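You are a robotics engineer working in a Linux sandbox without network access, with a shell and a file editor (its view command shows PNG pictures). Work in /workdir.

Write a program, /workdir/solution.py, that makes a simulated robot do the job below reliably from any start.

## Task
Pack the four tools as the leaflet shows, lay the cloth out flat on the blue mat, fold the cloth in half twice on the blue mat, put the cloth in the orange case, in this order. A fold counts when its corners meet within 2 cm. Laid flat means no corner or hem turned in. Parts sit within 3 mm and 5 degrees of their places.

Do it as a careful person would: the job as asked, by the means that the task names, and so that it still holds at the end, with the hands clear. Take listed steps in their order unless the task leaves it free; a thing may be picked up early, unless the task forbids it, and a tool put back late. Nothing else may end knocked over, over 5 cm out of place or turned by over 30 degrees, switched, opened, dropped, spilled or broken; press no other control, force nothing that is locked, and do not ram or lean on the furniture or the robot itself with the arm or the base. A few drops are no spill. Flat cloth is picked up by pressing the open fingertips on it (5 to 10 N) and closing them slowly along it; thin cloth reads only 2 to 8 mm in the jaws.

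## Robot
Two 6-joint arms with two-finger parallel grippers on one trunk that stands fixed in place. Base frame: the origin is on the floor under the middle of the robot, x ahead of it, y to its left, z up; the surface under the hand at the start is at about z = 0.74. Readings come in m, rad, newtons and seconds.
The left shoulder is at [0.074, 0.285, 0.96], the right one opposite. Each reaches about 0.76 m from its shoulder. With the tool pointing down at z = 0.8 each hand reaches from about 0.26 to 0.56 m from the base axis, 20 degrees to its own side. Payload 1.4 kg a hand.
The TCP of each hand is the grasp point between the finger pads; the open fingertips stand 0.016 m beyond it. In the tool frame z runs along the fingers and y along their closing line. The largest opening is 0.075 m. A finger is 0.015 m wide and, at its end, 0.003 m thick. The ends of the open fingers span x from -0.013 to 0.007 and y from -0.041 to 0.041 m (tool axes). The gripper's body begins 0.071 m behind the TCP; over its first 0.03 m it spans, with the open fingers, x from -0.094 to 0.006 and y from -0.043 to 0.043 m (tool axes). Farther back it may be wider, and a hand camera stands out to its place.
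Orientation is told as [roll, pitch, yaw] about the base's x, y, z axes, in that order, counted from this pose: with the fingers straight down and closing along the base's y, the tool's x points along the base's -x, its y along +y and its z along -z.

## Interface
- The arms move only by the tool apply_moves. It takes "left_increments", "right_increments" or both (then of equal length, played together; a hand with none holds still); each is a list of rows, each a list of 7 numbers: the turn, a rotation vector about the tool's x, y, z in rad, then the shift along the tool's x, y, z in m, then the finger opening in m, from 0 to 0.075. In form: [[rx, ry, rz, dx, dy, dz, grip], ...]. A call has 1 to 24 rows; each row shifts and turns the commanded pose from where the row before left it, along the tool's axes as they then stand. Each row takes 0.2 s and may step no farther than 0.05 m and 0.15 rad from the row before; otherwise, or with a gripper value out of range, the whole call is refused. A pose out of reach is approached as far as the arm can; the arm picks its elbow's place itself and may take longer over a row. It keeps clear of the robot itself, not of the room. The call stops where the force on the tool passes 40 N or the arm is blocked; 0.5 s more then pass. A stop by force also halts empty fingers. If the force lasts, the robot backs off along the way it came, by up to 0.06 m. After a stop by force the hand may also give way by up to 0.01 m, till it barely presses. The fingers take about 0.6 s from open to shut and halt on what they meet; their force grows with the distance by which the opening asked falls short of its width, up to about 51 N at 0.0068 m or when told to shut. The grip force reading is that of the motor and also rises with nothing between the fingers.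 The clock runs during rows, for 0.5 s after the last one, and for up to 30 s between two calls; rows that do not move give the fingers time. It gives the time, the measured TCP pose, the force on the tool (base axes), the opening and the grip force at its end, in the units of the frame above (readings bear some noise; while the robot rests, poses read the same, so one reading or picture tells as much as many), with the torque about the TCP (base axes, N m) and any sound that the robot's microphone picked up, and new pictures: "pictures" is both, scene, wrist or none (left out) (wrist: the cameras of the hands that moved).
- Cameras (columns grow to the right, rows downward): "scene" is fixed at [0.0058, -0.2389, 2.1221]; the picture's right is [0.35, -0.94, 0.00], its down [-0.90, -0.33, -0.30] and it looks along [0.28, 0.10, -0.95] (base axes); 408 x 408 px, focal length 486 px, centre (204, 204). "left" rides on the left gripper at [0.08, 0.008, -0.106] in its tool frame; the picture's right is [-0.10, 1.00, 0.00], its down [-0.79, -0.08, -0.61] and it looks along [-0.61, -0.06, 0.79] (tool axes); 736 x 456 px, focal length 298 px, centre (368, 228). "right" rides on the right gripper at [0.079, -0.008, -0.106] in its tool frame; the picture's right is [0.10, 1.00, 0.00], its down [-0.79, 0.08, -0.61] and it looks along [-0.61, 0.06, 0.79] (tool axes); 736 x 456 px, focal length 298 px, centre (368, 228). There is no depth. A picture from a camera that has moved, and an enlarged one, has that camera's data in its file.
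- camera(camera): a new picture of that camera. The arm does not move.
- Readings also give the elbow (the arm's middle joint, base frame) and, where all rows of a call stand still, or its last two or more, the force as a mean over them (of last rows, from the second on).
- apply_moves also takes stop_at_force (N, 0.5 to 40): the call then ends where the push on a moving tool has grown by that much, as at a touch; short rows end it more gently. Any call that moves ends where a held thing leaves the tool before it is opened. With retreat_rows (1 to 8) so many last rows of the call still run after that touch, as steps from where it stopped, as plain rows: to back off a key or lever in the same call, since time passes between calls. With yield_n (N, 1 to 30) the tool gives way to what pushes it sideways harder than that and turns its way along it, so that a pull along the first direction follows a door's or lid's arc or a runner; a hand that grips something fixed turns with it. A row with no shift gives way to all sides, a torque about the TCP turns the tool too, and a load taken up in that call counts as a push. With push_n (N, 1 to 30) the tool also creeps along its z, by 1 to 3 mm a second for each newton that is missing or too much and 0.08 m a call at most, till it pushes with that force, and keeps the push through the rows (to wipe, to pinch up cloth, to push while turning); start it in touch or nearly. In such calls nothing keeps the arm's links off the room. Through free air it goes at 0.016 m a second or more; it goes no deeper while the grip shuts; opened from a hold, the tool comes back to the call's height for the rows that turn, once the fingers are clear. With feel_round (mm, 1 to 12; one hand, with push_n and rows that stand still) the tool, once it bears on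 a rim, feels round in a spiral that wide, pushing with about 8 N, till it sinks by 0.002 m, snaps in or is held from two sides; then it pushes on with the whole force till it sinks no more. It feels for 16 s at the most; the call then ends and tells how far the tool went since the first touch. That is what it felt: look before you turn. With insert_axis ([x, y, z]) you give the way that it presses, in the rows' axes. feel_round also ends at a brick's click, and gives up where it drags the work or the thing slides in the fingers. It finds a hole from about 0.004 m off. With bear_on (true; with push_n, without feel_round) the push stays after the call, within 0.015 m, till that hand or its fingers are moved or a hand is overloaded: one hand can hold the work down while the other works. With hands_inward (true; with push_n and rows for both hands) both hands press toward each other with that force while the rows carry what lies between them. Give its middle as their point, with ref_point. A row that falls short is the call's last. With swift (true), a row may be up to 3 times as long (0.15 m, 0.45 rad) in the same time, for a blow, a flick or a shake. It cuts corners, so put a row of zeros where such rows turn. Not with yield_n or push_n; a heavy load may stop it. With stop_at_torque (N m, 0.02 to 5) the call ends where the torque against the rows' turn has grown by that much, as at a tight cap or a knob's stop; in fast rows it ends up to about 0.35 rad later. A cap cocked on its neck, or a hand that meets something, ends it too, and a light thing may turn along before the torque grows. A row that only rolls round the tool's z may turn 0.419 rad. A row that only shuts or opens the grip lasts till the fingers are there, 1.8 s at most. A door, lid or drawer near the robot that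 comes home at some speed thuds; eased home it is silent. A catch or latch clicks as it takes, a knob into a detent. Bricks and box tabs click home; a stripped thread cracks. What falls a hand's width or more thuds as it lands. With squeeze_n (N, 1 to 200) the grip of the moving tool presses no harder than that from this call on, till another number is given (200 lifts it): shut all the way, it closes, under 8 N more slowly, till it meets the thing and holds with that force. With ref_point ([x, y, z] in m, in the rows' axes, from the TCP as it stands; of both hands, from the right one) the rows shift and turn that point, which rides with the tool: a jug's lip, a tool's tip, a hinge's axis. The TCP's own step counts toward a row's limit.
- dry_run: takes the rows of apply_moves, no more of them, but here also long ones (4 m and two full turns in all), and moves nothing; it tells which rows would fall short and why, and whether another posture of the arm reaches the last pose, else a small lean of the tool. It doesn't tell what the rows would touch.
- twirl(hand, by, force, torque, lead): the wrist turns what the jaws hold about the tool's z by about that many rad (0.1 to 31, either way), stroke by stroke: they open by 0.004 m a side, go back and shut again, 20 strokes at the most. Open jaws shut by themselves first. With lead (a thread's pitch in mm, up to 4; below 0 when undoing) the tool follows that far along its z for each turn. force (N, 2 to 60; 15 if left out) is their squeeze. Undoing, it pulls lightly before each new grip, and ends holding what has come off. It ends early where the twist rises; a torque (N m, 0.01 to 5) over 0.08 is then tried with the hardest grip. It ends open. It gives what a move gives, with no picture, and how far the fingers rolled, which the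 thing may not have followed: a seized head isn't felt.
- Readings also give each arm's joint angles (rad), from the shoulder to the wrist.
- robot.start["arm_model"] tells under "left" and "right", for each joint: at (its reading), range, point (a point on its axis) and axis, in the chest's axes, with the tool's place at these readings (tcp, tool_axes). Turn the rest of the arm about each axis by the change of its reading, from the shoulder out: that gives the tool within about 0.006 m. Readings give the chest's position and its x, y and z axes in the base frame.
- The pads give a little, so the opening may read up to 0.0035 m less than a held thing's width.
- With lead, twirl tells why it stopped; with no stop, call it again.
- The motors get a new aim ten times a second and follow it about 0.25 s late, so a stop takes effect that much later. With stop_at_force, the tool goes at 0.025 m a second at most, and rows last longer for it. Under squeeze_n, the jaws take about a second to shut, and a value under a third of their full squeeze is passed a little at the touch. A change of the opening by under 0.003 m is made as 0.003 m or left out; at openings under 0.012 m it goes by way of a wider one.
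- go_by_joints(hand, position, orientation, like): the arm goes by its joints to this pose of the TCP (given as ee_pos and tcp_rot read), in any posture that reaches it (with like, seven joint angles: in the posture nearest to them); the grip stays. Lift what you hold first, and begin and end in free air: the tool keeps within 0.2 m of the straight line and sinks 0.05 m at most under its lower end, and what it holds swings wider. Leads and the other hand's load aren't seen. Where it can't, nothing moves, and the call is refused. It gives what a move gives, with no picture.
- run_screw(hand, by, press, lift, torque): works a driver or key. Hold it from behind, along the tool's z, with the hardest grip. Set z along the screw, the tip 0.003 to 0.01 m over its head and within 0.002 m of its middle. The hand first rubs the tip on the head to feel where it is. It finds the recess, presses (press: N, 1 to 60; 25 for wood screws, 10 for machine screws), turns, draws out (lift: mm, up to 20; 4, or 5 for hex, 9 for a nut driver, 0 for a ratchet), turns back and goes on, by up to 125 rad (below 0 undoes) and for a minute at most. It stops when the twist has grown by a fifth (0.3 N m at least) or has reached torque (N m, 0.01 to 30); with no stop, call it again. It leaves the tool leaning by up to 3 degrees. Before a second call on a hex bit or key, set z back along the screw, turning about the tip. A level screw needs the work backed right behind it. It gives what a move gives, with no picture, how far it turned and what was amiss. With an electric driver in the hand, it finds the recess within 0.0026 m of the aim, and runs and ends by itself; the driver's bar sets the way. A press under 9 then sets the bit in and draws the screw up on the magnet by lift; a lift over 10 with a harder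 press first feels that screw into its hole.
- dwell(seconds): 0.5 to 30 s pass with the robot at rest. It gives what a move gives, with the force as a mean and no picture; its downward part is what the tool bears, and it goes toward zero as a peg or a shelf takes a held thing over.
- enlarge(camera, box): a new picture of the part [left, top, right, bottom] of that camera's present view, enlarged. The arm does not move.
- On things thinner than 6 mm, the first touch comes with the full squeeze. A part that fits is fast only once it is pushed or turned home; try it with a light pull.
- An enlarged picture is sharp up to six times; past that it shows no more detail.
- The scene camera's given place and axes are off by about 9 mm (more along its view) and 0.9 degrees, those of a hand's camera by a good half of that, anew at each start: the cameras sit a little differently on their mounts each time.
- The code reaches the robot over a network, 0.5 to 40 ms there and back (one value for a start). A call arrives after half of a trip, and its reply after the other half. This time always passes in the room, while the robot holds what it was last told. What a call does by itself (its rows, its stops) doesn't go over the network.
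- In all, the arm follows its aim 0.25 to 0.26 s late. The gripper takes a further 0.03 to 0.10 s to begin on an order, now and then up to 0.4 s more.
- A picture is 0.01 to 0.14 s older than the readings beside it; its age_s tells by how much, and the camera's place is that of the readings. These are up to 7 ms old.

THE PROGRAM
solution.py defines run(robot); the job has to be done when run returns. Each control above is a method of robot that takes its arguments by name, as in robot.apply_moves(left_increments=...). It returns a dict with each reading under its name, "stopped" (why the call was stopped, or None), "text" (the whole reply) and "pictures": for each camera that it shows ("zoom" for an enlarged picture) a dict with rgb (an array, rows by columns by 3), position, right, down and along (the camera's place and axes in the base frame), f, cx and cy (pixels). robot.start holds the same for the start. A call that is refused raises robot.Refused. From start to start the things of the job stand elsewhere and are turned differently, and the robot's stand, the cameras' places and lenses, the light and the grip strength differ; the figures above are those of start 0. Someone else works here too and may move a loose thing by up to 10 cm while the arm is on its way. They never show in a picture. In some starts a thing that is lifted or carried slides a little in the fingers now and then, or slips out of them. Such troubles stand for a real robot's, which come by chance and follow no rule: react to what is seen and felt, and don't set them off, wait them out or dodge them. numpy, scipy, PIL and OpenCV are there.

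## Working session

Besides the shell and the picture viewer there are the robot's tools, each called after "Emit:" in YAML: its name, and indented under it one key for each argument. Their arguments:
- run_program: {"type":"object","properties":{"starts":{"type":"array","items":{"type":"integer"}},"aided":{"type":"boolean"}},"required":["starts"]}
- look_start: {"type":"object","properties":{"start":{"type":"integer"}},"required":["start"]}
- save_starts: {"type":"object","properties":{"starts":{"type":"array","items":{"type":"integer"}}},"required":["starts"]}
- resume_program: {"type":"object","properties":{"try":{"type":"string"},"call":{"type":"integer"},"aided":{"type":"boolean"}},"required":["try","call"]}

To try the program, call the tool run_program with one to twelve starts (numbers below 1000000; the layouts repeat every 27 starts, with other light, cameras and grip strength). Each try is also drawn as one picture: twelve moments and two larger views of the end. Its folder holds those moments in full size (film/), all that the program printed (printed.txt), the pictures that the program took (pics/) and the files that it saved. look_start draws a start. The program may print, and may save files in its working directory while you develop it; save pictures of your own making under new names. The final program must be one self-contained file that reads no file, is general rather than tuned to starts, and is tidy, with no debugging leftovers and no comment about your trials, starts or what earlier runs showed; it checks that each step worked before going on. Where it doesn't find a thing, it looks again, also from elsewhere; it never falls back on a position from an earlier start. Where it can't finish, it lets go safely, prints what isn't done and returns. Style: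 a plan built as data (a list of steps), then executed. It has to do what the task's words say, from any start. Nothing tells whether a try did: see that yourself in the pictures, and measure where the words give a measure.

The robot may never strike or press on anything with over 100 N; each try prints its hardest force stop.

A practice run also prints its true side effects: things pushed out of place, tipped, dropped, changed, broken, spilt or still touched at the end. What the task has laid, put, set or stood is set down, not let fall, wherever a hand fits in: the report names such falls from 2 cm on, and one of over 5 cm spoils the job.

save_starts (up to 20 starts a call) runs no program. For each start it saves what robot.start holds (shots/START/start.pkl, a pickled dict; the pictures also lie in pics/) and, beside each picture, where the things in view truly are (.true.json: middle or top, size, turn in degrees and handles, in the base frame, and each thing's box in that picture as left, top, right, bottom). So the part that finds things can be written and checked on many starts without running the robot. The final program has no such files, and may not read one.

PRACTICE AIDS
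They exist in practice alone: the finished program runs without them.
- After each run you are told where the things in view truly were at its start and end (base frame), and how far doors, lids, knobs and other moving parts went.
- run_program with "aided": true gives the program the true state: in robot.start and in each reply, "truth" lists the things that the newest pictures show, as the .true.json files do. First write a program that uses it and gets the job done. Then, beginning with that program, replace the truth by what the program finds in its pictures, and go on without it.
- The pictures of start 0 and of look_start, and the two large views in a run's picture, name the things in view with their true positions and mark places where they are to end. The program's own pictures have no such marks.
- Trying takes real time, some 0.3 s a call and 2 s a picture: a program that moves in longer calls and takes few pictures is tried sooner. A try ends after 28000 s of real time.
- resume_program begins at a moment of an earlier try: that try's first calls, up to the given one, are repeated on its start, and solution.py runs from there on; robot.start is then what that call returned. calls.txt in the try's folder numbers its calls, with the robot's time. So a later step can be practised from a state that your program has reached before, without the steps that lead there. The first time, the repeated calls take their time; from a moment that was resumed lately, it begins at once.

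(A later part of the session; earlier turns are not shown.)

```bash
cd /workdir/dev && wc -l src/*.py && cat src/70_cloth.py
```

```text
    79 src/05_dbg.py
   190 src/10_geometry.py
    85 src/15_shapes.py
   237 src/20_vision.py
   129 src/30_arm.py
   327 src/40_rig.py
   194 src/50_things.py
   124 src/52_bench.py
   258 src/55_packing.py
   142 src/60_sheet.py
   443 src/70_cloth.py
   171 src/75_fold.py
  2379 total
# ------------------------------------------------------- handling the cloth

HEM = 0.008
PINCH_TRIES = ((0.040, 8.5), (0.048, 10.0), (0.058, 10.0))


class Pinch:
    """A place to take the cloth, closing along a line give or take play.

    From a side, the outer finger stands just inside spot and does all the closing; else spot is their middle.
    The fingers may stand up to leeway from there so as to be wholly on the cloth. Lean lowers the outer finger.
    """

    def __init__(self, hand, spot, closing, wide_side=(0, 0), from_side=False, play=0.5, leeway=0.012, tilt=0.0,
                 lean=0.0):
        self.hand, self.spot, self.closing, self.wide_side = hand, spot, closing, np.asarray(wide_side)
        self.from_side, self.play, self.leeway, self.tilt, self.lean = from_side, play, leeway, tilt, lean

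    def middle(self, width):
        return self.spot + self.from_side * self.closing * (width / 2 + HEM)

    def pose(self, middle, heading, tilt):
        R = aim(heading, tilt, self.lean * np.sign(left_of(along(heading)) @ self.closing))
        return at(np.broadcast_to(middle, R.shape[:-2] + (2,)), MAT_Z + TOE * np.abs(np.sin(tilt))) - TIP * R[..., 2], R

    def draw(self, R, width):
        """The hand's shift while it closes, which leaves the inner finger and the cloth under it at rest."""
        return self.from_side * np.sign(R[..., :2, 1] @ self.closing)[..., None] * R[..., 1] * width / 2

    def awkwardness(self, heading, tilt):
        turn = wrap(heading - bearing(left_of(self.closing)), np.pi)
        return (0.4 * (turn / self.play) ** 2 + (tilt - self.tilt) ** 2
                + 0.5 * (norm(self.wide_side) - along(heading) @ self.wide_side))


def plan_pinches(rig, sheet, pinches, width=PINCH_TRIES[0][0], stroke=(0.0, 0.0), force=10.0):
    """Poses by hand for one pinch or for two at once, and how awkward they are; None if there are none."""
    middles = [pinch.middle(width) for pinch in pinches]

    def poses(angles):
        return {pinch.hand: pinch.pose(middles[k], *parts(angles[..., k, :])) for k, pinch in enumerate(pinches)}

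    def lack(angles):
        postures, commands = {}, {}
        for pinch, (p, R) in zip(pinches, poses(angles).values()):
            arm = rig.arms[pinch.hand]
            q = arm.joints_for(np.array([p + 0.035 * UP, p, p + pinch.draw(R, width) + at(stroke, 0.0)]), R)
            postures[pinch.hand], commands[pinch.hand] = q, np.concatenate([q[:1], arm.strained(q[1:], -force * UP)])
        return rig.lack(postures, width, gap=0.014, slack=0.05, commands=commands).max(0)

    def cost(angles):
        return 6 * lack(angles) ** 2 + sum(pinch.awkwardness(*parts(angles[..., k, :])) for k, pinch in enumerate(pinches))

    choices = [[(bearing(pinch.closing) + side * np.pi / 2, tilt) for side in (-1, 1) for tilt in (-0.45, -0.2, 0, 0.2, 0.45)]
               for pinch in pinches]
    best = minimise(cost, list(itertools.product(*choices)), [[pinch.play, 0.2] for pinch in pinches], count=60)
    for k, pinch in enumerate(pinches):
        tips = middles[k] + np.outer([-0.5, 0.5], left_of(along(best[k, 0]))) * (width + 0.003)
        middles[k] = middles[k] + sheet.footing(tips, along(best[k, 0]), pinch.leeway)
    if lack(best) > 0.6:
        best = minimise(cost, [best], 0.08, rounds=3, count=60)
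    DBG.log("plan", np.round(np.degrees(best)).tolist(), round(lack(best), 2), round(cost(best), 2))  #dbg
    return (poses(best), cost(best)) if lack(best) < 0.8 and cost(best) < 7 else None


def press_down(rig, poses, newtons, exactly=False, gauge=None):
    """From just above, set the fingertips down at poses and press; exactly, by trial touches that show how far they miss.

    A gauge may tell how far a hand misses, given how far the readings say that it does.
    """
    def pressing(force):
        return {hand: (*rig.arms[hand].pressing(p - misses[hand], R, force), None) for hand, (p, R) in poses.items()}

    def descent():
        return [{hand: (p - misses[hand] + height * UP, R, None) for hand, (p, R) in poses.items()}
                for height in (0.014, 0.004)] + [pressing(3.0)]

    misses, stops = dict.fromkeys(poses, np.zeros(3)), None
    for _ in range(exactly * (3 if gauge else 2)):
        rig.trace(descent(), step=0.02, rest=1)
        errors = {hand: at((gauge or np.array)((rig.arms[hand].pose[0] - p)[:2]), 0.0) for hand, (p, R) in poses.items()}
        DBG.log("touch", {h: np.round(e[:2] * 1000, 1).tolist() for h, e in errors.items()})  #dbg
        if max(map(norm, errors.values())) < 0.0023:
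            stops = []
            break
        misses = {hand: misses[hand] + 0.9 * np.clip(errors[hand], -0.012, 0.012) for hand in poses}
    rig.trace((descent() if stops is None else stops) + [pressing(newtons)], step=0.02, rest=1)
    DBG.log("pressed", newtons, {h: np.round((rig.arms[h].pose[0] - poses[h][0]) * 1000).tolist() for h in poses})  #dbg


def close_on_cloth(rig, poses, draws, width, force):
    """Shut the pressing fingers; if the robot stops, press again before going on."""
    def pressing(shares, grip):
        return {hand: (*rig.arms[hand].pressing(p + shares[hand] * draws[hand], R, force, 100 * draws[hand]), grip)
                for hand, (p, R) in poses.items()}

    poses = {hand: (at(rig.arms[hand].pose[0], p[2]), R) for hand, (p, R) in poses.items()}
    for _ in range(3):
        rows = 1 + int(max(rig.arms[hand].grip for hand in poses) / 0.0065) * any(draw.any() for draw in draws.values())
        if rig.trace([pressing(dict.fromkeys(poses, 1.0), 0.0)], rows=rows, rest=2):
            break
        rig.trace([pressing({hand: 1 - rig.arms[hand].grip / width for hand in poses}, None)], rows=2)
    DBG.log("shut", {h: (rig.arms[h].opening, np.round((rig.arms[h].pose[0] - poses[h][0] - draws[h]) * 1000).tolist()) for h in poses})  #dbg


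def take_cloth(rig, sheet, pinches, tries=PINCH_TRIES, exactly=False):
    """Pinch the cloth and lift it a little."""
    for width, force in tries:
        plan = plan_pinches(rig, sheet, pinches, width, force=force)
        if plan is None:
            break
        poses = plan[0]
        rig.travel({hand: (p + 0.035 * UP, R, width) for hand, (p, R) in poses.items()})
        for hand, (p, R) in poses.items():
            if sheet.differs(rig.look(hand, learn=False), p[:2]):
                raise Trouble("the cloth has been moved")
        press_down(rig, poses, force, exactly)
        if pinches[0].lean: rig.look("right", window=(248,125,488,274))  #dbg
        close_on_cloth(rig, poses, {pinch.hand: pinch.draw(poses[pinch.hand][1], width) for pinch in pinches}, width, force)
        if pinches[0].lean: rig.look("right", window=(248,125,488,274))  #dbg
        rig.shift(poses, 0.025 * UP, step=0.02, rest=1)
        DBG.log("PINCH", width, {h: (rig.arms[h].opening, np.round(np.degrees(attitude(R)[:2])).tolist(), np.round(p[:2], 3).tolist()) for h, (p, R) in poses.items()})  #dbg
        pinches = [pinch for pinch in pinches if not rig.arms[pinch.hand].holding]
        if not pinches:
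            return
    raise Trouble("the cloth could not be pinched")


def carry_cloth(rig, stops, **options):
    """Take the cloth through stops of {hand: (fingertips, heading)}."""
    rig.carry([{hand: (tip, (heading, 0, 0)) for hand, (tip, heading) in stop.items()} for stop in stops], **options)
    if not all(rig.arms[hand].holding for hand in stops[0]):
        raise Trouble("the cloth slipped out of the fingers")


def lay_out(rig, depth, end, way, across, slack=None, floor=0.024):
    """Let the cloth hang to a depth between the hands, and draw it out along way till their middle is at end.

    The left hand ends to the across side. Unless a slack is given, the cloth is pulled till it is taut.
    """
    def hands_line():
        return (rig.arms["left"].tip - rig.arms["right"].tip)[:2]

    def stop(point, span, share=1.0):
        half = at(along(bearing(line) + share * turn) * span / 2, 0.0)
        return {hand: (point + SIDE[hand] * half, headings[hand] + share * turn) for hand in SIDE}

    middle, line = (rig.arms["left"].tip + rig.arms["right"].tip) / 2, hands_line()
    turn = wrap(bearing(across) - bearing(line))
    headings = {hand: attitude(arm.pose[1])[0] for hand, arm in rig.arms.items()}
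    span = norm(line) - (slack or 0.0)
    start = end - way * (depth + 0.06)
    start[0] = np.clip(start[0], 0.235 + abs(across[0]) * span / 2, rig.mat[0] + 0.21 - abs(across[0]) * span / 2)
    top = MAT_Z + depth + 0.045
    carry_cloth(rig, [stop(at(middle[:2] + (start - middle[:2]) * u ** 2, middle[2] + (top - middle[2]) * np.sin(u * np.pi / 2)),
                           span, min(1.0, 1.3 * u)) for u in np.linspace(0.15, 1, 6)], rest=2)
    for _ in range(4 * (slack is None)):
        span = norm(hands_line()) + 0.055
        carry_cloth(rig, [stop(at(start, top), span)], step=0.012, rest=1)
        DBG.log("stretch", round(span, 3), round(norm(hands_line()), 3))  #dbg
        if span - norm(hands_line()) > 0.024 or span > 1.4 * CLOTH:
            span = norm(hands_line()) + 0.016
            break
    DBG.cloth("hung")  #dbg
    carry_cloth(rig, [stop(at(start + share * (end - start), MAT_Z + z), span) for share, z in (
        (0.0, depth + 0.02), (0.3, 0.72 * depth), (0.6, 0.36 * depth + floor / 3), (0.87, floor + 0.006), (1.0, floor))],
        step=0.028)
    DBG.cloth("laid")  #dbg
    return norm(hands_line())


def topple_ridge(rig, hands, outward, **options):
    """Open so that the inner finger stays and then brushes the pinched ridge over."""
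    rig.shift(hands, at(0.02 * outward, 0.0), grip=0.04, rows=4, rest=1, **options)
    rig.shift(hands, at(0.025 * outward, 0.006), at(0.03 * outward, 0.06), step=0.018, **options)
    DBG.cloth("released")  #dbg


def press_hem_flat(rig, sheet, outward, width=0.046, force=6.0):
    """Set the pinched corners down, press them, and open while drawing them outward."""
    stroke = (width / 2 + 0.012) * outward
    starts = {hand: arm.tip[:2] - 0.012 * outward for hand, arm in rig.arms.items()}
    plan = plan_pinches(rig, sheet, [Pinch(hand, start + stroke, outward, -8 * rig.arms[hand].pose[1][:2, 0], play=0.6, leeway=0.0)
                                     for hand, start in starts.items()], width)
    if plan is None:
        return topple_ridge(rig, SIDE, outward)
    rig.trace([{hand: (*rig.arms[hand].pressing(p - at(stroke, 0.0), R, force), 0.0) for hand, (p, R) in plan[0].items()}],
              step=0.012, rest=1)
    rig.trace([{hand: (*rig.arms[hand].pressing(p, R, force, 2.0 * outward), width) for hand, (p, R) in plan[0].items()}],
              rows=8, rest=2)
    rig.shift(SIDE, 0.06 * UP, step=0.025)
    DBG.cloth("released")  #dbg


def stroke_cloth(rig, sheet, touches, stroke, width=0.004, force=5.5):
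    """Press fingertips on the cloth and draw them along by stroke. Tells whether they had room for it."""
    length, way = norm(stroke), unit(stroke)
    plan = plan_pinches(rig, sheet, touches, width, stroke)
    if plan is None:
        return False
    poses = plan[0]
    rig.travel({hand: (p + 0.035 * UP, R, width) for hand, (p, R) in poses.items()})
    press_down(rig, poses, force, exactly=True)
    starts, pulls = {hand: rig.arms[hand].tip[:2] for hand in poses}, dict.fromkeys(poses, 0.6 * force)
    for _ in range(3):
        rig.trace([{hand: (*rig.arms[hand].pressing(p + at(stroke, 0.0), R, force, pulls[hand] * way), None)
                    for hand, (p, R) in poses.items()}], step=0.012, rest=1)
        shorts = {hand: length - (rig.arms[hand].tip[:2] - starts[hand]) @ way for hand in poses}
        DBG.log("stroke", round(length, 3), np.round(list(shorts.values()), 3))  #dbg
        if max(shorts.values()) < 0.004:
            break
        pulls = {hand: pulls[hand] + np.clip(150 * shorts[hand], 0, 2.5) for hand in poses}
    rig.shift(poses, 0.035 * UP, step=0.025)
    DBG.cloth("stroked")  #dbg
    return True


def unpinch(rig, width=0.044):
    """Set pinched ridges down and spread them again."""
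    poses = {hand: arm.pressing(arm.pose[0] + (MAT_Z + 0.004 - arm.tip[2]) * UP, arm.pose[1], 5.0)
             for hand, arm in rig.arms.items() if arm.holding}
    if poses:
        rig.trace([{hand: (*pose, None) for hand, pose in poses.items()}], step=0.015)
        rig.trace([{hand: (*pose, width) for hand, pose in poses.items()}], rows=5, rest=1)
        rig.shift(poses, 0.05 * UP)


def put_cloth_down(rig):
    """Lower whatever the hands still hold of the cloth onto the mat and let go."""
    rig.recover()
    holding = [hand for hand, arm in rig.arms.items() if arm.holding]
    if all(rig.arms[hand].tip[2] < 0.80 for hand in holding):
        return unpinch(rig)
    for hand in holding:
        arm = rig.arms[hand]
        if not rig.arms[OTHER[hand]].holding:
            rig.park(OTHER[hand])
        near_mat = np.clip(arm.tip[:2], rig.mat[:2] - [0.06, 0.12], rig.mat[:2] + [0.12, 0.2])
        stops = np.linspace(arm.tip, at(near_mat, MAT_Z + 0.02), 5)[1:]
        rig.carry([{hand: (tip, (attitude(arm.pose[1])[0], 0, 0))} for tip in stops])
        rig.set_grip(hand, 0.03, rest=1)
        rig.shift([hand], 0.07 * UP)


def patch_of_table(middle, half_x, half_y):
    spots = at(middle, MAT_Z) + box(np.linspace(-half_x, half_x, 5), np.linspace(-half_y, half_y, 5), (0,))
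    return spots[spots[:, 0] > 0.19]


def complete_sheet(rig, views, hands):
    """The cloth's outline, with more views of whatever part of it is hidden."""
    sheet = Sheet(views)
    for _ in range(2):
        if len(sheet.hidden) < 12:
            break
        spots = at(sheet.hidden[::len(sheet.hidden) // 12], MAT_Z)
        hand = min(hands, key=lambda h: norm(spots.mean(0) - shoulder(h)))
        sheet = Sheet(sheet.views + [rig.survey(hand, spots, (0.25, 0.45), upright=2)])
    return sheet


def watch_mat(rig):
    """The cloth's outline as both hands see it from above the mat's near side."""
    poses, _ = rig.posed({hand: ([0.285, 0.8 * rig.mat[1] + 0.115 * SIDE[hand], 1.0], (0, 0, 0)) for hand in SIDE},
                         {hand: (None, DOWN) for hand in SIDE})
    rig.travel({hand: (*pose, 0.0) for hand, pose in poses.items()}, rest=1)
    views = [rig.look(hand) for hand in SIDE]
    try:
        return complete_sheet(rig, views, SIDE)
    except Trouble:
        return find_cloth(rig)


def watch_patch(rig, hand, patch):
    """The cloth's outline on a patch of the table, from two sides."""
    view = rig.survey(hand, patch, (0.25, 0.45), upright=2)
    return Sheet([view, rig.survey(hand, patch, (0.25, 0.45), upright=2, away_from=[view.p])])


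def find_cloth(rig):
    """Look for the cloth beside the mat and on it."""
    rig.park("right")
    for shift in ([0.0, 0.33], [0.0, 0.05], [0.1, 0.45], [-0.05, 0.55]):
        view = rig.survey("left", patch_of_table(rig.mat[:2] + shift, 0.15, 0.17), (0.3, 0.5), upright=2)
        try:
            rough = Sheet([view])
        except Trouble:
            continue
        spots = at(rough.rim[::len(rough.rim) // 20], MAT_Z)
        return complete_sheet(rig, [view, rig.survey("left", spots, (0.3, 0.5), upright=2, away_from=[view.p])], ["left"])
    raise Trouble("the cloth is nowhere to be seen")


# -------------------------------------------------------- spreading the cloth

def site_on_mat(rig, wanted, half):
    """The place nearest to a wanted one at which a thing of some half size lies on the mat."""
    play = np.maximum(MAT_HALF - half - 0.014, 0)
    return np.clip(wanted, rig.mat[:2] - play, rig.mat[:2] + play)


def cloth_site(rig):
    return site_on_mat(rig, [0.40, max(0.0, 0.02 + rig.mat[1] / 2)], CLOTH / 2)


def hem_pinch(hand, corner, other_end, inward, doubled):
    """A pinch at one end of an edge whose ridge runs along that edge; farther in, it takes only the top layer."""
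    deep = 0.022 * (doubled and corner.angle > 1.15)
    way = unit(other_end - corner.point)
    return Pinch(hand, corner.point + (0.014 + deep) * way + deep * inward, inward, 0.3 * way, from_side=True, leeway=0.024)


def lay_by_hem(rig, sheet, way):
    """Lay the cloth, held at both ends of an edge, at its site or a little beyond. Gives the side that trailed."""
    hem, site = 0.048, cloth_site(rig) + 0.04 * np.maximum(way, 0)
    lay_out(rig, CLOTH - hem, site + way * (CLOTH / 2 - hem - 0.012), way, left_of(AHEAD))
    press_hem_flat(rig, sheet, way)
    return -way


def open_crumple(rig, sheet, tried):
    """Find an edge of a crumpled cloth and lay it out by that edge. Gives the side that trailed.

    Drawn out by a tip, the cloth ends in a corner; spread between tip and corner, a third corner trails.
    """
    rig.park("right")
    tips = sorted(sheet.corners(), key=lambda c: min(c.flaw, 0.9 + 0.5 * c.angle) - 8 * norm(c.point - sheet.middle)
                  + sum(norm(c.point - spot) < 0.03 for spot in tried))
    pinches = (Pinch("left", tip.point + 0.02 * tip.inward, left_of(tip.inward), -0.3 * tip.inward, play=1.0) for tip in tips)
    pinch = next((pinch for pinch in pinches if plan_pinches(rig, sheet, [pinch])), None)
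    if pinch is None:
        raise Trouble("no tip of the cloth is in reach")
    tried.append(pinch.spot)
    take_cloth(rig, sheet, [pinch])
    left, y = rig.arms["left"], max(rig.mat[1] - 0.17, -0.13)
    heading = attitude(left.pose[1])[0]
    carry_cloth(rig, [{"left": stop} for stop in (
        (at(left.tip, 0.86), heading), ((0.18 + left.tip[0] / 2, left.tip[1], 1.02), heading / 2),
        ((0.36, (left.tip[1] + y) / 2, 1.13), 0.0), ((0.33, y + 0.04, 1.16), -0.3), ((0.32, y, 1.15), -0.4))], rest=2)
    carry_cloth(rig, [{"left": stop} for stop in (
        ((0.34, y + 0.07, 1.09), -0.2), ((0.38, y + 0.19, 0.99), 0.3), ((0.42, y + 0.3, 0.87), 0.8), ((0.45, y + 0.39, 0.77), 1.2))])
    DBG.cloth("drawn")  #dbg

    sheet = watch_patch(rig, "right", patch_of_table([0.35, y + 0.1], 0.09, 0.11))
    tail = Corner(sheet, int(norm(sheet.rim - left.tip[:2]).argmax()))
    side = int(tail.lengths[1] > tail.lengths[0])
    edge = tail.stretches[side]
    spot = edge[min(len(edge) - 8, 25)] if len(edge) > 20 else tail.point
    inward = unit(unit(left.tip[:2] - spot) + (1 - 2 * side) * left_of(unit(edge[-1] - edge[0])))
    take_cloth(rig, sheet, [Pinch("right", spot + 0.02 * inward, left_of(inward), play=1.2, leeway=0.016)])
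    y = max(rig.mat[1] + 0.03, 0.02)
    span = lay_out(rig, 0.22, np.array([0.30, y]), -AHEAD, left_of(AHEAD))
    topple_ridge(rig, ["right"], -AHEAD)

    sheet = watch_patch(rig, "right", patch_of_table([0.46, y], 0.09, 0.13))
    corners = [c for c in sheet.corners() if norm(c.point - left.tip[:2]) > 0.15] or sheet.corners()
    apex = max(corners, key=lambda c: c.point[0] - 0.015 * min(c.flaw, 2) + 0.2 * min(norm(c.point - left.tip[:2]), CLOTH))
    DBG.log("apex", round(span, 3), np.round(apex.point, 3), round(apex.flaw, 1))  #dbg
    inward = left_of(unit(left.tip[:2] - apex.point))
    take_cloth(rig, sheet, [hem_pinch("right", apex, left.tip[:2], inward, span > 1.12 * CLOTH)])
    return lay_by_hem(rig, sheet, AHEAD)


def likely_edges(sheet, trailing):
    """Pairs of corners, with the cloth on their left, likeliest to be the ends of an edge first."""
    hindmost = (sheet.rim @ trailing).max()
    edges = []
    for first, second in itertools.permutations(sheet.corners(), 2):
        ends = np.array([first.point, second.point])
        length, inward = norm(ends[1] - ends[0]), left_of(unit(ends[1] - ends[0]))
        beyond = ((ends[0] - sheet.rim) @ inward).max()
        doubt = (2 * abs(length - CLOTH) + 1.2 * beyond + 0.02 * (min(first.flaw, 2.5) + min(second.flaw, 2.5))
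                 + 0.1 * (hindmost - ends @ trailing).sum())
        if length > 0.19 and doubt < 0.3:
            edges.append((doubt, first, second))
    return [edge[1:] for edge in sorted(edges, key=lambda edge: edge[0])]


def lay_by_edge(rig, sheet, trailing):
    """Lift the cloth by both ends of an edge and lay it on its site. Gives the side that trailed, or None."""
    for ends in likely_edges(sheet, trailing)[:4]:
        inward = left_of(unit(ends[1].point - ends[0].point))
        shares = [(("right", "left"), AHEAD), (("left", "right"), -AHEAD)][::1 if inward[0] < 0 else -1]
        for hands, way in shares[:1 if abs(inward[0]) > 0.6 else 2]:
            pinches = [hem_pinch(hands[k], ends[k], ends[1 - k].point, inward, sheet.area < 0.62 * CLOTH ** 2) for k in (0, 1)]
            if plan_pinches(rig, sheet, pinches):
                DBG.log("edge", np.round([c.point for c in ends], 3).tolist(), way[0])  #dbg
                take_cloth(rig, sheet, pinches)
                return lay_by_hem(rig, sheet, way)
    return None


def slide_cloth(rig, sheet, stroke):
    """Press on the edge that faces a way and draw the cloth along, which also unrolls what is turned under behind."""
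    way = unit(stroke)
    right, left = sheet.quad(way)[1:3]
    shares = ({hand: 0.5 + 0.28 * SIDE[hand] * np.sign(way[0]) for hand in SIDE} if abs(way[0]) > 0.7
              else {"left" if way[1] > 0 else "right": 0.5})
    DBG.log("slide", np.round(stroke, 3))  #dbg
    return stroke_cloth(rig, sheet, [Pinch(hand, right + share * (left - right) - 0.014 * way, unit(left - right), play=0.4, leeway=0.03)
                                     for hand, share in shares.items()], stroke, 0.07, 6.0)


def overhang(rig, sheet):
    """How far the cloth reaches over the mat's border, along x and along y."""
    return (np.abs(place((0, 0, -rig.mat[2]), sheet.rim - rig.mat[:2])) - MAT_HALF).max(0)


def spread_cloth(rig, sheet):
    """Lay the cloth out, again and again if need be, till its outline is a whole square on the mat."""
    tried, slides = [], 0
    trailing = -AHEAD if (np.abs(sheet.middle - rig.mat[:2]) < MAT_HALF).all() else None
    for _ in range(16):
        lengths, dents, bulges = sheet.sides()
        frame, offset = sheet.frame(), cloth_site(rig) - sheet.middle
        square = (sheet.area > 0.88 * CLOTH ** 2 and lengths.min() > CLOTH - 0.05 and lengths.max() < CLOTH + 0.025
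                  and abs(bearing(frame[1] - frame[0])) < 0.25)
        flat = (square and sheet.area > 0.96 * CLOTH ** 2 and lengths.min() > CLOTH - 0.013 and dents.max() < 0.009
                and bulges.max() < 0.013)
        astray = np.maximum(overhang(rig, sheet) + 0.003, np.abs(offset) - 0.04)
        if flat and astray.max() < 0:
            return sheet
        stroke = None
        if flat:
            stroke = np.clip(offset, -0.07, 0.07) * np.eye(2)[astray.argmax()]
        elif square and slides < 2 and trailing is not None and lengths[1::2].max() > CLOTH - 0.013:
            stroke = 0.05 * trailing
        try:
            slides += 1
            if stroke is None or slides > 4 or not slide_cloth(rig, sheet, stroke):
                slides = 0
                trailing = None if trailing is None else lay_by_edge(rig, sheet, trailing)
                if trailing is None:
                    trailing = open_crumple(rig, sheet, tried)
        except Trouble as trouble:
            DBG.log("TROUBLE", trouble, where(trouble))  #dbg
            put_cloth_down(rig)
            trailing = AHEAD if trailing is None else trailing
        sheet = watch_mat(rig)
        DBG.checkpoint(sheet_views=[v.n for v in sheet.views], trailing=trailing)  #dbg
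    raise Trouble("the cloth does not lie flat")
```

```bash
cd /workdir/dev && cat src/60_sheet.py src/75_fold.py
```

```text
# ------------------------------------------------------- the cloth's outline

CLOTH = 0.308
AHEAD = np.array([1.0, 0.0])


class Corner:
    """A convex point of the cloth's outline; its flaw is below one if it looks like a free corner."""

    def __init__(self, sheet, index):
        self.index, self.point = index, sheet.rim[index]
        self.stretches = [sheet.stretch(index, way) for way in (1, -1)]
        self.lengths = [norm(stretch[-1] - stretch[0]) for stretch in self.stretches]
        self.inward = unit(sum(unit(sheet.walk(index, way, 0.03)[-1] - self.point) for way in (1, -1)))
        fits = [self.fitted([sheet.walk(index, way, reach)[3:] for way in (1, -1)]) for reach in (0.045, 0.08)]
        self.flaw, self.angle, self.apex = min(fits, key=lambda fit: fit[0])

    def fitted(self, arms):
        ways = np.array([unit(arm[len(arm) // 2:].mean(0) - arm[:len(arm) // 2].mean(0)) for arm in arms])
        angle = np.arccos(np.clip(ways[0] @ ways[1], -1, 1))
        gaps = [normal @ (arm.mean(0) - self.point) for normal, arm in zip(left_of(ways), arms)]
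        apex = self.point + np.linalg.lstsq(left_of(ways), gaps, rcond=0.1)[0]
        bluntness = (self.point - apex) @ self.inward
        flaws = (angle - np.pi / 2) / 0.4, max(bluntness - 0.003, 0) / 0.008, max(0.06 - min(self.lengths), 0) / 0.03
        return np.linalg.norm(flaws), angle, apex


class Sheet:
    """The patch of the table that the cloth covers in all of some views; its rim runs anticlockwise."""

    CELL, RIM_STEP = 0.0015, 0.002
    ORIGIN, CELLS = np.array([0.15, -0.62]), (920, 420)

    def __init__(self, views, level=MAT_Z + 0.002):
        rows, columns = np.indices(self.CELLS)
        grid = at(self.ORIGIN + self.CELL * np.dstack([columns, rows]), level)
        cloth, self.bare = np.zeros(self.CELLS, bool), np.zeros(self.CELLS, bool)
        for view in views:
            pixels = view.pixels(grid)
            inside = ((pixels > 1) & (pixels < view.size - 2)).all(-1)
            pixels = pixels[inside]
            free, yellow = view.free(pixels), is_cloth(view.rgb)
            cloth[inside] |= free & (view.sample(yellow, pixels) > 0.5)
            self.bare[inside] |= free & (view.sample(~yellow & ~is_yellowish(view.rgb), pixels) > 0.5)
        found = patches(grown(grown(cloth & ~self.bare, -1), 1), 0.002 / self.CELL ** 2)
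        if not found:
            raise Trouble("the cloth is not in view")
        self.views, self.mask = views, ndimage.binary_fill_holes(found[0])
        self.area = self.mask.sum() * self.CELL ** 2
        inside, outside = (cv2.distanceTransform(m.astype(np.uint8), cv2.DIST_L2, 5) for m in (self.mask, ~self.mask))
        self.depths = (inside - outside) * self.CELL
        self.hidden = self.spots(grown(self.mask, 3) & grown(~cloth & ~self.bare & ~self.mask, -1))
        rim = ndimage.gaussian_filter1d(outline(self.mask)[0][::-1] * self.CELL + self.ORIGIN, 1.2, 0, mode="wrap")
        run = np.r_[0, np.cumsum(norm(np.diff(rim, axis=0)))]
        self.rim = np.array([np.interp(np.arange(0, run[-1], self.RIM_STEP), run, x) for x in rim.T]).T
        self.middle = self.spots(self.mask).mean(0)
        DBG.dump("sheet", dict(rim=self.rim, views=[getattr(v, "n", 0) for v in views], hidden=self.hidden))  #dbg

    def spots(self, mask):
        return self.ORIGIN + self.CELL * np.argwhere(mask)[:, ::-1]

    def depth(self, points):
        """How far points lie inside the rim."""
        cells = (np.asarray(points) - self.ORIGIN) / self.CELL
        return ndimage.map_coordinates(self.depths, [cells[..., 1], cells[..., 0]], order=1, mode="nearest")

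    def walk(self, index, way, length):
        return self.rim[(index + way * np.arange(int(length / self.RIM_STEP))) % len(self.rim)]

    def stretch(self, index, way):
        """The rim from a point on, for as long as it runs straight."""
        points = self.walk(index, way, 1.25 * CLOTH)
        offsets = points - points[0]
        chords = unit(offsets)
        strays = np.abs(np.tril(left_of(chords) @ offsets.T)).max(1)
        bent = np.flatnonzero(strays > 0.008 + 0.03 * norm(offsets))
        if not len(bent):
            return points
        last = np.abs(offsets[:bent[0]] @ left_of(chords[bent[0]])).argmax()
        return points[:max(last, bent[0] - 20, 2) + 1]

    def corners(self):
        back, ahead = (unit(np.roll(self.rim, k, 0) - self.rim) for k in (9, -9))
        turn = np.arctan2((left_of(-back) * ahead).sum(1), (-back * ahead).sum(1))
        peaks = (turn == ndimage.maximum_filter1d(turn, 21, mode="wrap")) & (turn > 0.6)
        return [Corner(self, index) for index in np.flatnonzero(peaks)]

    def footing(self, tips, sideways, reach):
        """The least shift that puts fingertips, lying along sideways, wholly on the cloth."""
        ends = np.vstack([tips + 0.007 * sideways, tips - 0.007 * sideways])
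        shifts = box(*[np.arange(-reach, reach + 1e-6, 0.002)] * 2, (0,))[:, :2]
        depth = self.depth(ends + shifts[:, None]).min(1)
        return shifts[(norm(shifts) + 6 * np.maximum(0.006 - depth, 0)).argmin()]

    def frame(self, ahead=AHEAD):
        """The corners of the least rectangle around the rim, anticlockwise from the near right one, facing ahead."""
        points = cv2.boxPoints(cv2.minAreaRect((self.rim * 1000).astype(np.float32))) / 1000.0
        offsets = points - points.mean(0)
        return points[np.argsort(wrap(bearing(offsets) - bearing(ahead)))]

    def quad(self, ahead=AHEAD):
        """The rim's outermost points toward the frame's corners."""
        frame = self.frame(ahead)
        outward = unit(frame - np.roll(frame, 1, 0)) + unit(frame - np.roll(frame, -1, 0))
        return self.rim[(self.rim @ outward.T).argmax(0)]

    def square(self, ahead=AHEAD):
        """Where the lines meet that run along the middle parts of the four sides; curled corners do not shift them."""
        frame, lines = self.frame(ahead), []
        for start, end in zip(frame, np.roll(frame, -1, 0)):
            way = unit(end - start)
            run, depth = (self.rim - start) @ way, (self.rim - start) @ left_of(way)
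            near = (np.abs(run / norm(end - start) - 0.5) < 0.36) & (depth < 0.04)
            run, depth, weights = run[near], depth[near], None
            for _ in range(3):
                slope, offset = np.polyfit(run, depth, 1, w=weights)
                weights = 1 / (1 + np.maximum(depth - slope * run - offset, 0) / 0.002)
            normal = left_of(way + slope * left_of(way))
            lines.append(np.r_[normal, normal @ (start + offset * left_of(way))])
        return np.array([np.linalg.solve(pair[:, :2], pair[:, 2]) for pair in np.stack([np.roll(lines, 1, 0), lines], 1)])

    def side_middle(self, ahead, side):
        """The rim's point halfway along the right, far, left or near side (0 to 3), and the way inward from it."""
        start, end = np.roll(self.square(ahead), -side, 0)[:2]
        middle, inward = (start + end) / 2, left_of(unit(end - start))
        return middle - self.depth([middle + 0.01 * inward])[0] * inward + 0.01 * inward, inward

    def sides(self, ahead=AHEAD):
        """The lengths of the quad's right, far, left and near side, and how far the rim caves in and bulges at each."""
        quad = self.quad(ahead)
        depths = self.depth(np.linspace(quad, np.roll(quad, -1, 0), 21, axis=1)[:, 2:-2])
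        DBG.log("sides", *[np.round(x * 1000).astype(int) for x in (norm(np.roll(quad, -1, 0) - quad), -depths.min(1), depths.max(1))], round(self.area / CLOTH ** 2, 3), np.round(self.middle, 3))  #dbg
        return norm(np.roll(quad, -1, 0) - quad), -depths.min(1), depths.max(1)

    def differs(self, view, near, radius=0.06):
        """Whether a new view shows the cloth elsewhere around a spot."""
        points = near + box(*[np.linspace(-radius, radius, 25)] * 2, (0,))[:, :2]
        depth, pixels = self.depth(points), view.pixels(at(points, MAT_Z))
        inside = view.free(pixels) & (depth > 0.006)
        return (inside & (view.sample(is_cloth(view.rgb), pixels) < 0.5)).sum() > max(5, 0.2 * inside.sum())


# ------------------------------------------------ folding and stowing the cloth

WIDE, FIRM = 0.044, 18.0
SLANT, SPINEWARD = along(np.radians([55, -55]))


def check_fold(sheet, ahead, breadth):
    """Make sure that the outline is half a cloth long toward ahead, and of the given breadth."""
    lengths, dents, _ = sheet.sides(ahead)
    errors = lengths - [CLOTH / 2, breadth, CLOTH / 2, breadth]
    if errors.min() < -0.03 or errors.max() > 0.025 or dents.max() > 0.02:
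        raise Trouble("the fold is not neat")
    return sheet


def fold_once(rig, sheet):
    """Lift the cloth by its middle line and lay it down doubled, at a slant that lets both hands get at it again."""
    sides = {"right": sheet.side_middle(AHEAD, 0), "left": sheet.side_middle(AHEAD, 2)}
    take_cloth(rig, sheet, [Pinch(hand, spot + 0.014 * inward, left_of(inward), 2 * inward, play=0.1, leeway=0.0)
                            for hand, (spot, inward) in sides.items()], [(WIDE, FIRM)], exactly=True)
    DBG.cloth("pinched"); rig.look("left", learn=False); rig.look("right", learn=False)  #dbg
    site = site_on_mat(rig, [0.385, 0.02 + rig.mat[1] / 3], (np.abs(left_of(SLANT)) / 2 + SLANT / 4) * CLOTH)
    lay_out(rig, CLOTH / 2 - 0.015, site + (CLOTH / 4 - 0.015) * SLANT, SLANT, left_of(SLANT), slack=-0.004, floor=0.008)
    topple_ridge(rig, SIDE, SLANT)
    return watch_mat(rig)


def edge_seen(view, spot, inward, level=MAT_Z):
    """Where the cloth begins on the line through a spot, by the mean of the places of two open fingers."""
    steps = np.arange(-0.04, 0.06, 0.0005)
    lines = spot + np.multiply.outer([-WIDE / 2, WIDE / 2], left_of(inward))[:, None] + steps[:, None] * inward
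    pixels = view.pixels(at(lines, level))
    yellow = view.sample(is_yellowish(view.rgb), pixels) > 0.5
    if yellow[:, 0].any() or not (yellow.any(1) | ~view.free(pixels).all(1)).all():
        raise Trouble("the cloth has been moved")
    return spot + np.where(yellow.any(1), steps[yellow.argmax(1)], 0.01).mean() * inward


def toe_pose(spot, R):
    """The TCP's place when the narrow side of the fingertips stands on the mat at a spot."""
    return at(spot, MAT_Z) - R @ [TOE, 0.0, TIP]


def toe_of(arm):
    return arm.pose[0] + arm.pose[1] @ [TOE, 0.0, TIP]


def push_upper_layer(rig, R, spot, stroke):
    """Stroke the upper layer back from the doubled cloth's open edge."""
    arm, p = rig.arms["right"], toe_pose(spot, R)
    press_down(rig, {"right": (p, R)}, 5.0)
    start = at(arm.pose[0], p[2])
    rig.go("right", *arm.pressing(start + at(stroke, 0.0), R, 5.0, 2.5 * unit(stroke)), step=0.007, rest=1)
    DBG.log("pushed", np.round((start - p) * 1000), round((arm.pose[0] - start)[:2] @ unit(stroke), 4))  #dbg
    rig.go("right", arm.pose[0] + 0.02 * UP, R, step=0.02)
    DBG.cloth("bared")  #dbg


def take_open_edge(rig, R, edge, inward):
    """Pinch the doubled cloth at its open edge. A pinch takes only the layer that it stands on, so bare the lower one."""
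    def gauge(error):
        toe = toe_of(arm)
        inside = (toe[:2] - edge_seen(rig.look("right", learn=False), toe[:2], inward, toe[2] - 0.001)) @ inward
        return error + (inside - foothold - error @ inward) * inward

    arm = rig.arms["right"]
    edge = edge_seen(rig.look("right", learn=False), edge, inward)
    for foothold, stroke in ((0.0035, 0.018), (0.002, 0.012), (0.003, 0.012)):
        push_upper_layer(rig, R, edge + (0.042 - stroke) * inward, stroke * inward)
        poses = {"right": (toe_pose(edge + foothold * inward, R), R)}
        press_down(rig, poses, FIRM, True, gauge)
        edge = toe_of(arm)[:2] - foothold * inward
        rig.look("right", window=(248,125,488,274))  #dbg
        close_on_cloth(rig, poses, {"right": np.zeros(3)}, WIDE, FIRM)
        rig.look("right", window=(248,125,488,274))  #dbg
        rig.shift(poses, 0.025 * UP, step=0.02, rest=1)
        view = rig.look("right", learn=False)
        beneath = place((*edge, bearing(inward)), box(np.linspace(0.012, 0.022, 5), np.linspace(-0.015, 0.015, 9), (MAT_Z,)))
        left_behind = view.sample(is_yellowish(view.rgb), view.pixels(beneath)).mean()
        DBG.log("beneath", round(left_behind, 2), arm.opening); DBG.cloth("edge")  #dbg
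        if arm.holding and left_behind < 0.9:
            return
        unpinch(rig)
        rig.go("right", toe_pose(edge, R) + 0.03 * UP, R, WIDE)
    raise Trouble("the lower layer could not be pinched")


def fold_again(rig, sheet):
    """Lift the doubled cloth by its short middle line and lay it down in four layers."""
    (edge, inward), (crease, back) = sheet.side_middle(SLANT, 3), sheet.side_middle(SLANT, 1)
    plan = plan_pinches(rig, sheet, [
        Pinch("right", edge + 0.014 * inward, left_of(inward), 2 * inward, play=0.1, leeway=0.0, tilt=0.4),
        Pinch("left", crease + 0.012 * back, left_of(back), 0.5 * back, play=0.1, leeway=0.0)], WIDE, 0.02 * inward, FIRM)
    if plan is None:
        raise Trouble("the hands have no room at the doubled cloth")
    poses = plan[0]
    rig.travel({hand: (p + 0.035 * UP, R, WIDE) for hand, (p, R) in poses.items()}, rest=1)
    take_open_edge(rig, poses.pop("right")[1], edge, inward)
    R = poses["left"][1]
    crease = edge_seen(rig.look("left", learn=False), crease, back, MAT_Z + 0.002)
    poses = {"left": (toe_pose(crease + 0.003 * back, R), R)}
    press_down(rig, poses, FIRM, exactly=True)
    rig.look("left", window=(248,125,488,274))  #dbg
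    close_on_cloth(rig, poses, {"left": np.zeros(3)}, WIDE, FIRM)
    rig.look("left", window=(248,125,488,274))  #dbg
    rig.shift(poses, 0.025 * UP, step=0.02)
    DBG.cloth("pinched"); rig.look("right", learn=False); rig.look("left", learn=False)  #dbg
    site = site_on_mat(rig, [max(rig.mat[0] - 0.06, 0.35), 0.02 + 0.7 * rig.mat[1]], CLOTH / 4 + 0.03)
    lay_out(rig, CLOTH / 2 - 0.015, site + (CLOTH / 4 - 0.015) * SPINEWARD, SPINEWARD, left_of(SPINEWARD), slack=-0.004, floor=0.008)
    rig.look("right", learn=False); rig.look("left", learn=False)  #dbg
    rig.shift(SIDE, np.zeros(3), grip=0.026, rows=2, rest=1)
    rig.shift(SIDE, 0.07 * UP, step=0.018)
    DBG.cloth("released")  #dbg
    return watch_mat(rig)


def take_spine(rig, sheet, width=0.034, bank=0.9):
    """Bank the right hand, push its lower finger along the mat to the folded cloth's spine, and shut it there."""
    def pose(angles, inside, height=0.0):
        R = aim(*parts(angles))
        lower_tip = turned(R, np.array([0.0, 0.0, TIP]) - np.sign(R[..., 2, 1:2]) * [0.0, width / 2 + 0.0035, 0.0])
        return at(spine + inside * inward, MAT_Z + height) - lower_tip + TOE * np.abs(R[..., 2, :1]) * UP, R

    def cost(angles):
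        postures = np.array([arm.joints_for(*pose(angles, *where)) for where in ((-0.015, 0.03), (0.012, 0.0))])
        return (norm((angles - wanted) / [0.5, 0.3, 0.5]) ** 2
                + 6 * rig.lack({"right": postures}, width, gap=0.014, slack=0.05).max(0) ** 2)

    arm, (spine, inward) = rig.arms["right"], sheet.side_middle(SPINEWARD, 1)
    wanted = np.array([bearing(-left_of(inward)), 0.0, bank])
    angles = minimise(cost, [wanted], 0.2)
    DBG.log("scoop", np.round(np.degrees(angles - wanted)), round(cost(angles), 2))  #dbg
    rig.travel({"right": (*pose(angles, -0.015, 0.035), width)}, rest=1)
    if sheet.differs(rig.look("right", learn=False), spine):
        raise Trouble("the cloth has been moved")
    press_down(rig, {"right": pose(angles, -0.012)}, 2.5)
    inside = 0.012
    for _ in range(3):
        rig.go("right", *arm.pressing(*pose(angles, inside), 2.5, 2.0 * inward), step=0.007, rest=1)
        short = (pose(angles, 0.004)[0] - arm.pose[0])[:2] @ inward
        DBG.log("slid", round(short, 4))  #dbg
        if short < 0.004:
            break
        inside += min(short, 0.012)
    rig.look("right", window=(248,125,488,274))  #dbg
    rig.set_grip("right", 0.0, rest=2)
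    rig.carry([{"right": (arm.tip + at(0.008 * inward, 0.025), (angles[0], 0, 0.3))}], step=0.02, rest=1)
    if not arm.holding:
        raise Trouble("the folded cloth could not be pinched")
    return inward


def stow_cloth(rig, sheet, middle):
    """Draw the folded cloth by its spine over the rim into the case, so low that it trails flat."""
    rig.park("left")
    inward = take_spine(rig, sheet)
    rig.look("right", learn=False); DBG.cloth("taken")  #dbg
    arm, way, drag = rig.arms["right"], -left_of(AHEAD), 0.12
    tail, last_tail = arm.tip[:2] + drag * inward, middle + (CLOTH / 4 - 0.01 - drag) * way
    reach = norm(last_tail - tail)
    curve = interpolate.CubicHermiteSpline([0, 1], [tail, last_tail], [-0.7 * reach * inward, 1.3 * reach * way])
    heading, stops = attitude(arm.pose[1])[0] - bearing(-inward), []
    for share in np.linspace(0, 1, 16)[1:]:
        forward_way = unit(curve(share, 1))
        spot = curve(share) + drag * forward_way
        height = np.interp((spot - middle) @ way, [-0.19, -0.13, -0.03, 0.03, 0.06], [0.04, 0.07, 0.075, 0.045, 0.012])
        stops.append({"right": (at(spot, MAT_Z + height), heading + bearing(forward_way))})
    carry_cloth(rig, stops, step=0.018)
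    rig.shift(["right"], np.zeros(3), grip=0.03, rows=2, rest=1)
    rig.shift(["right"], 0.08 * UP, step=0.018)
    DBG.cloth("stowed")  #dbg
```

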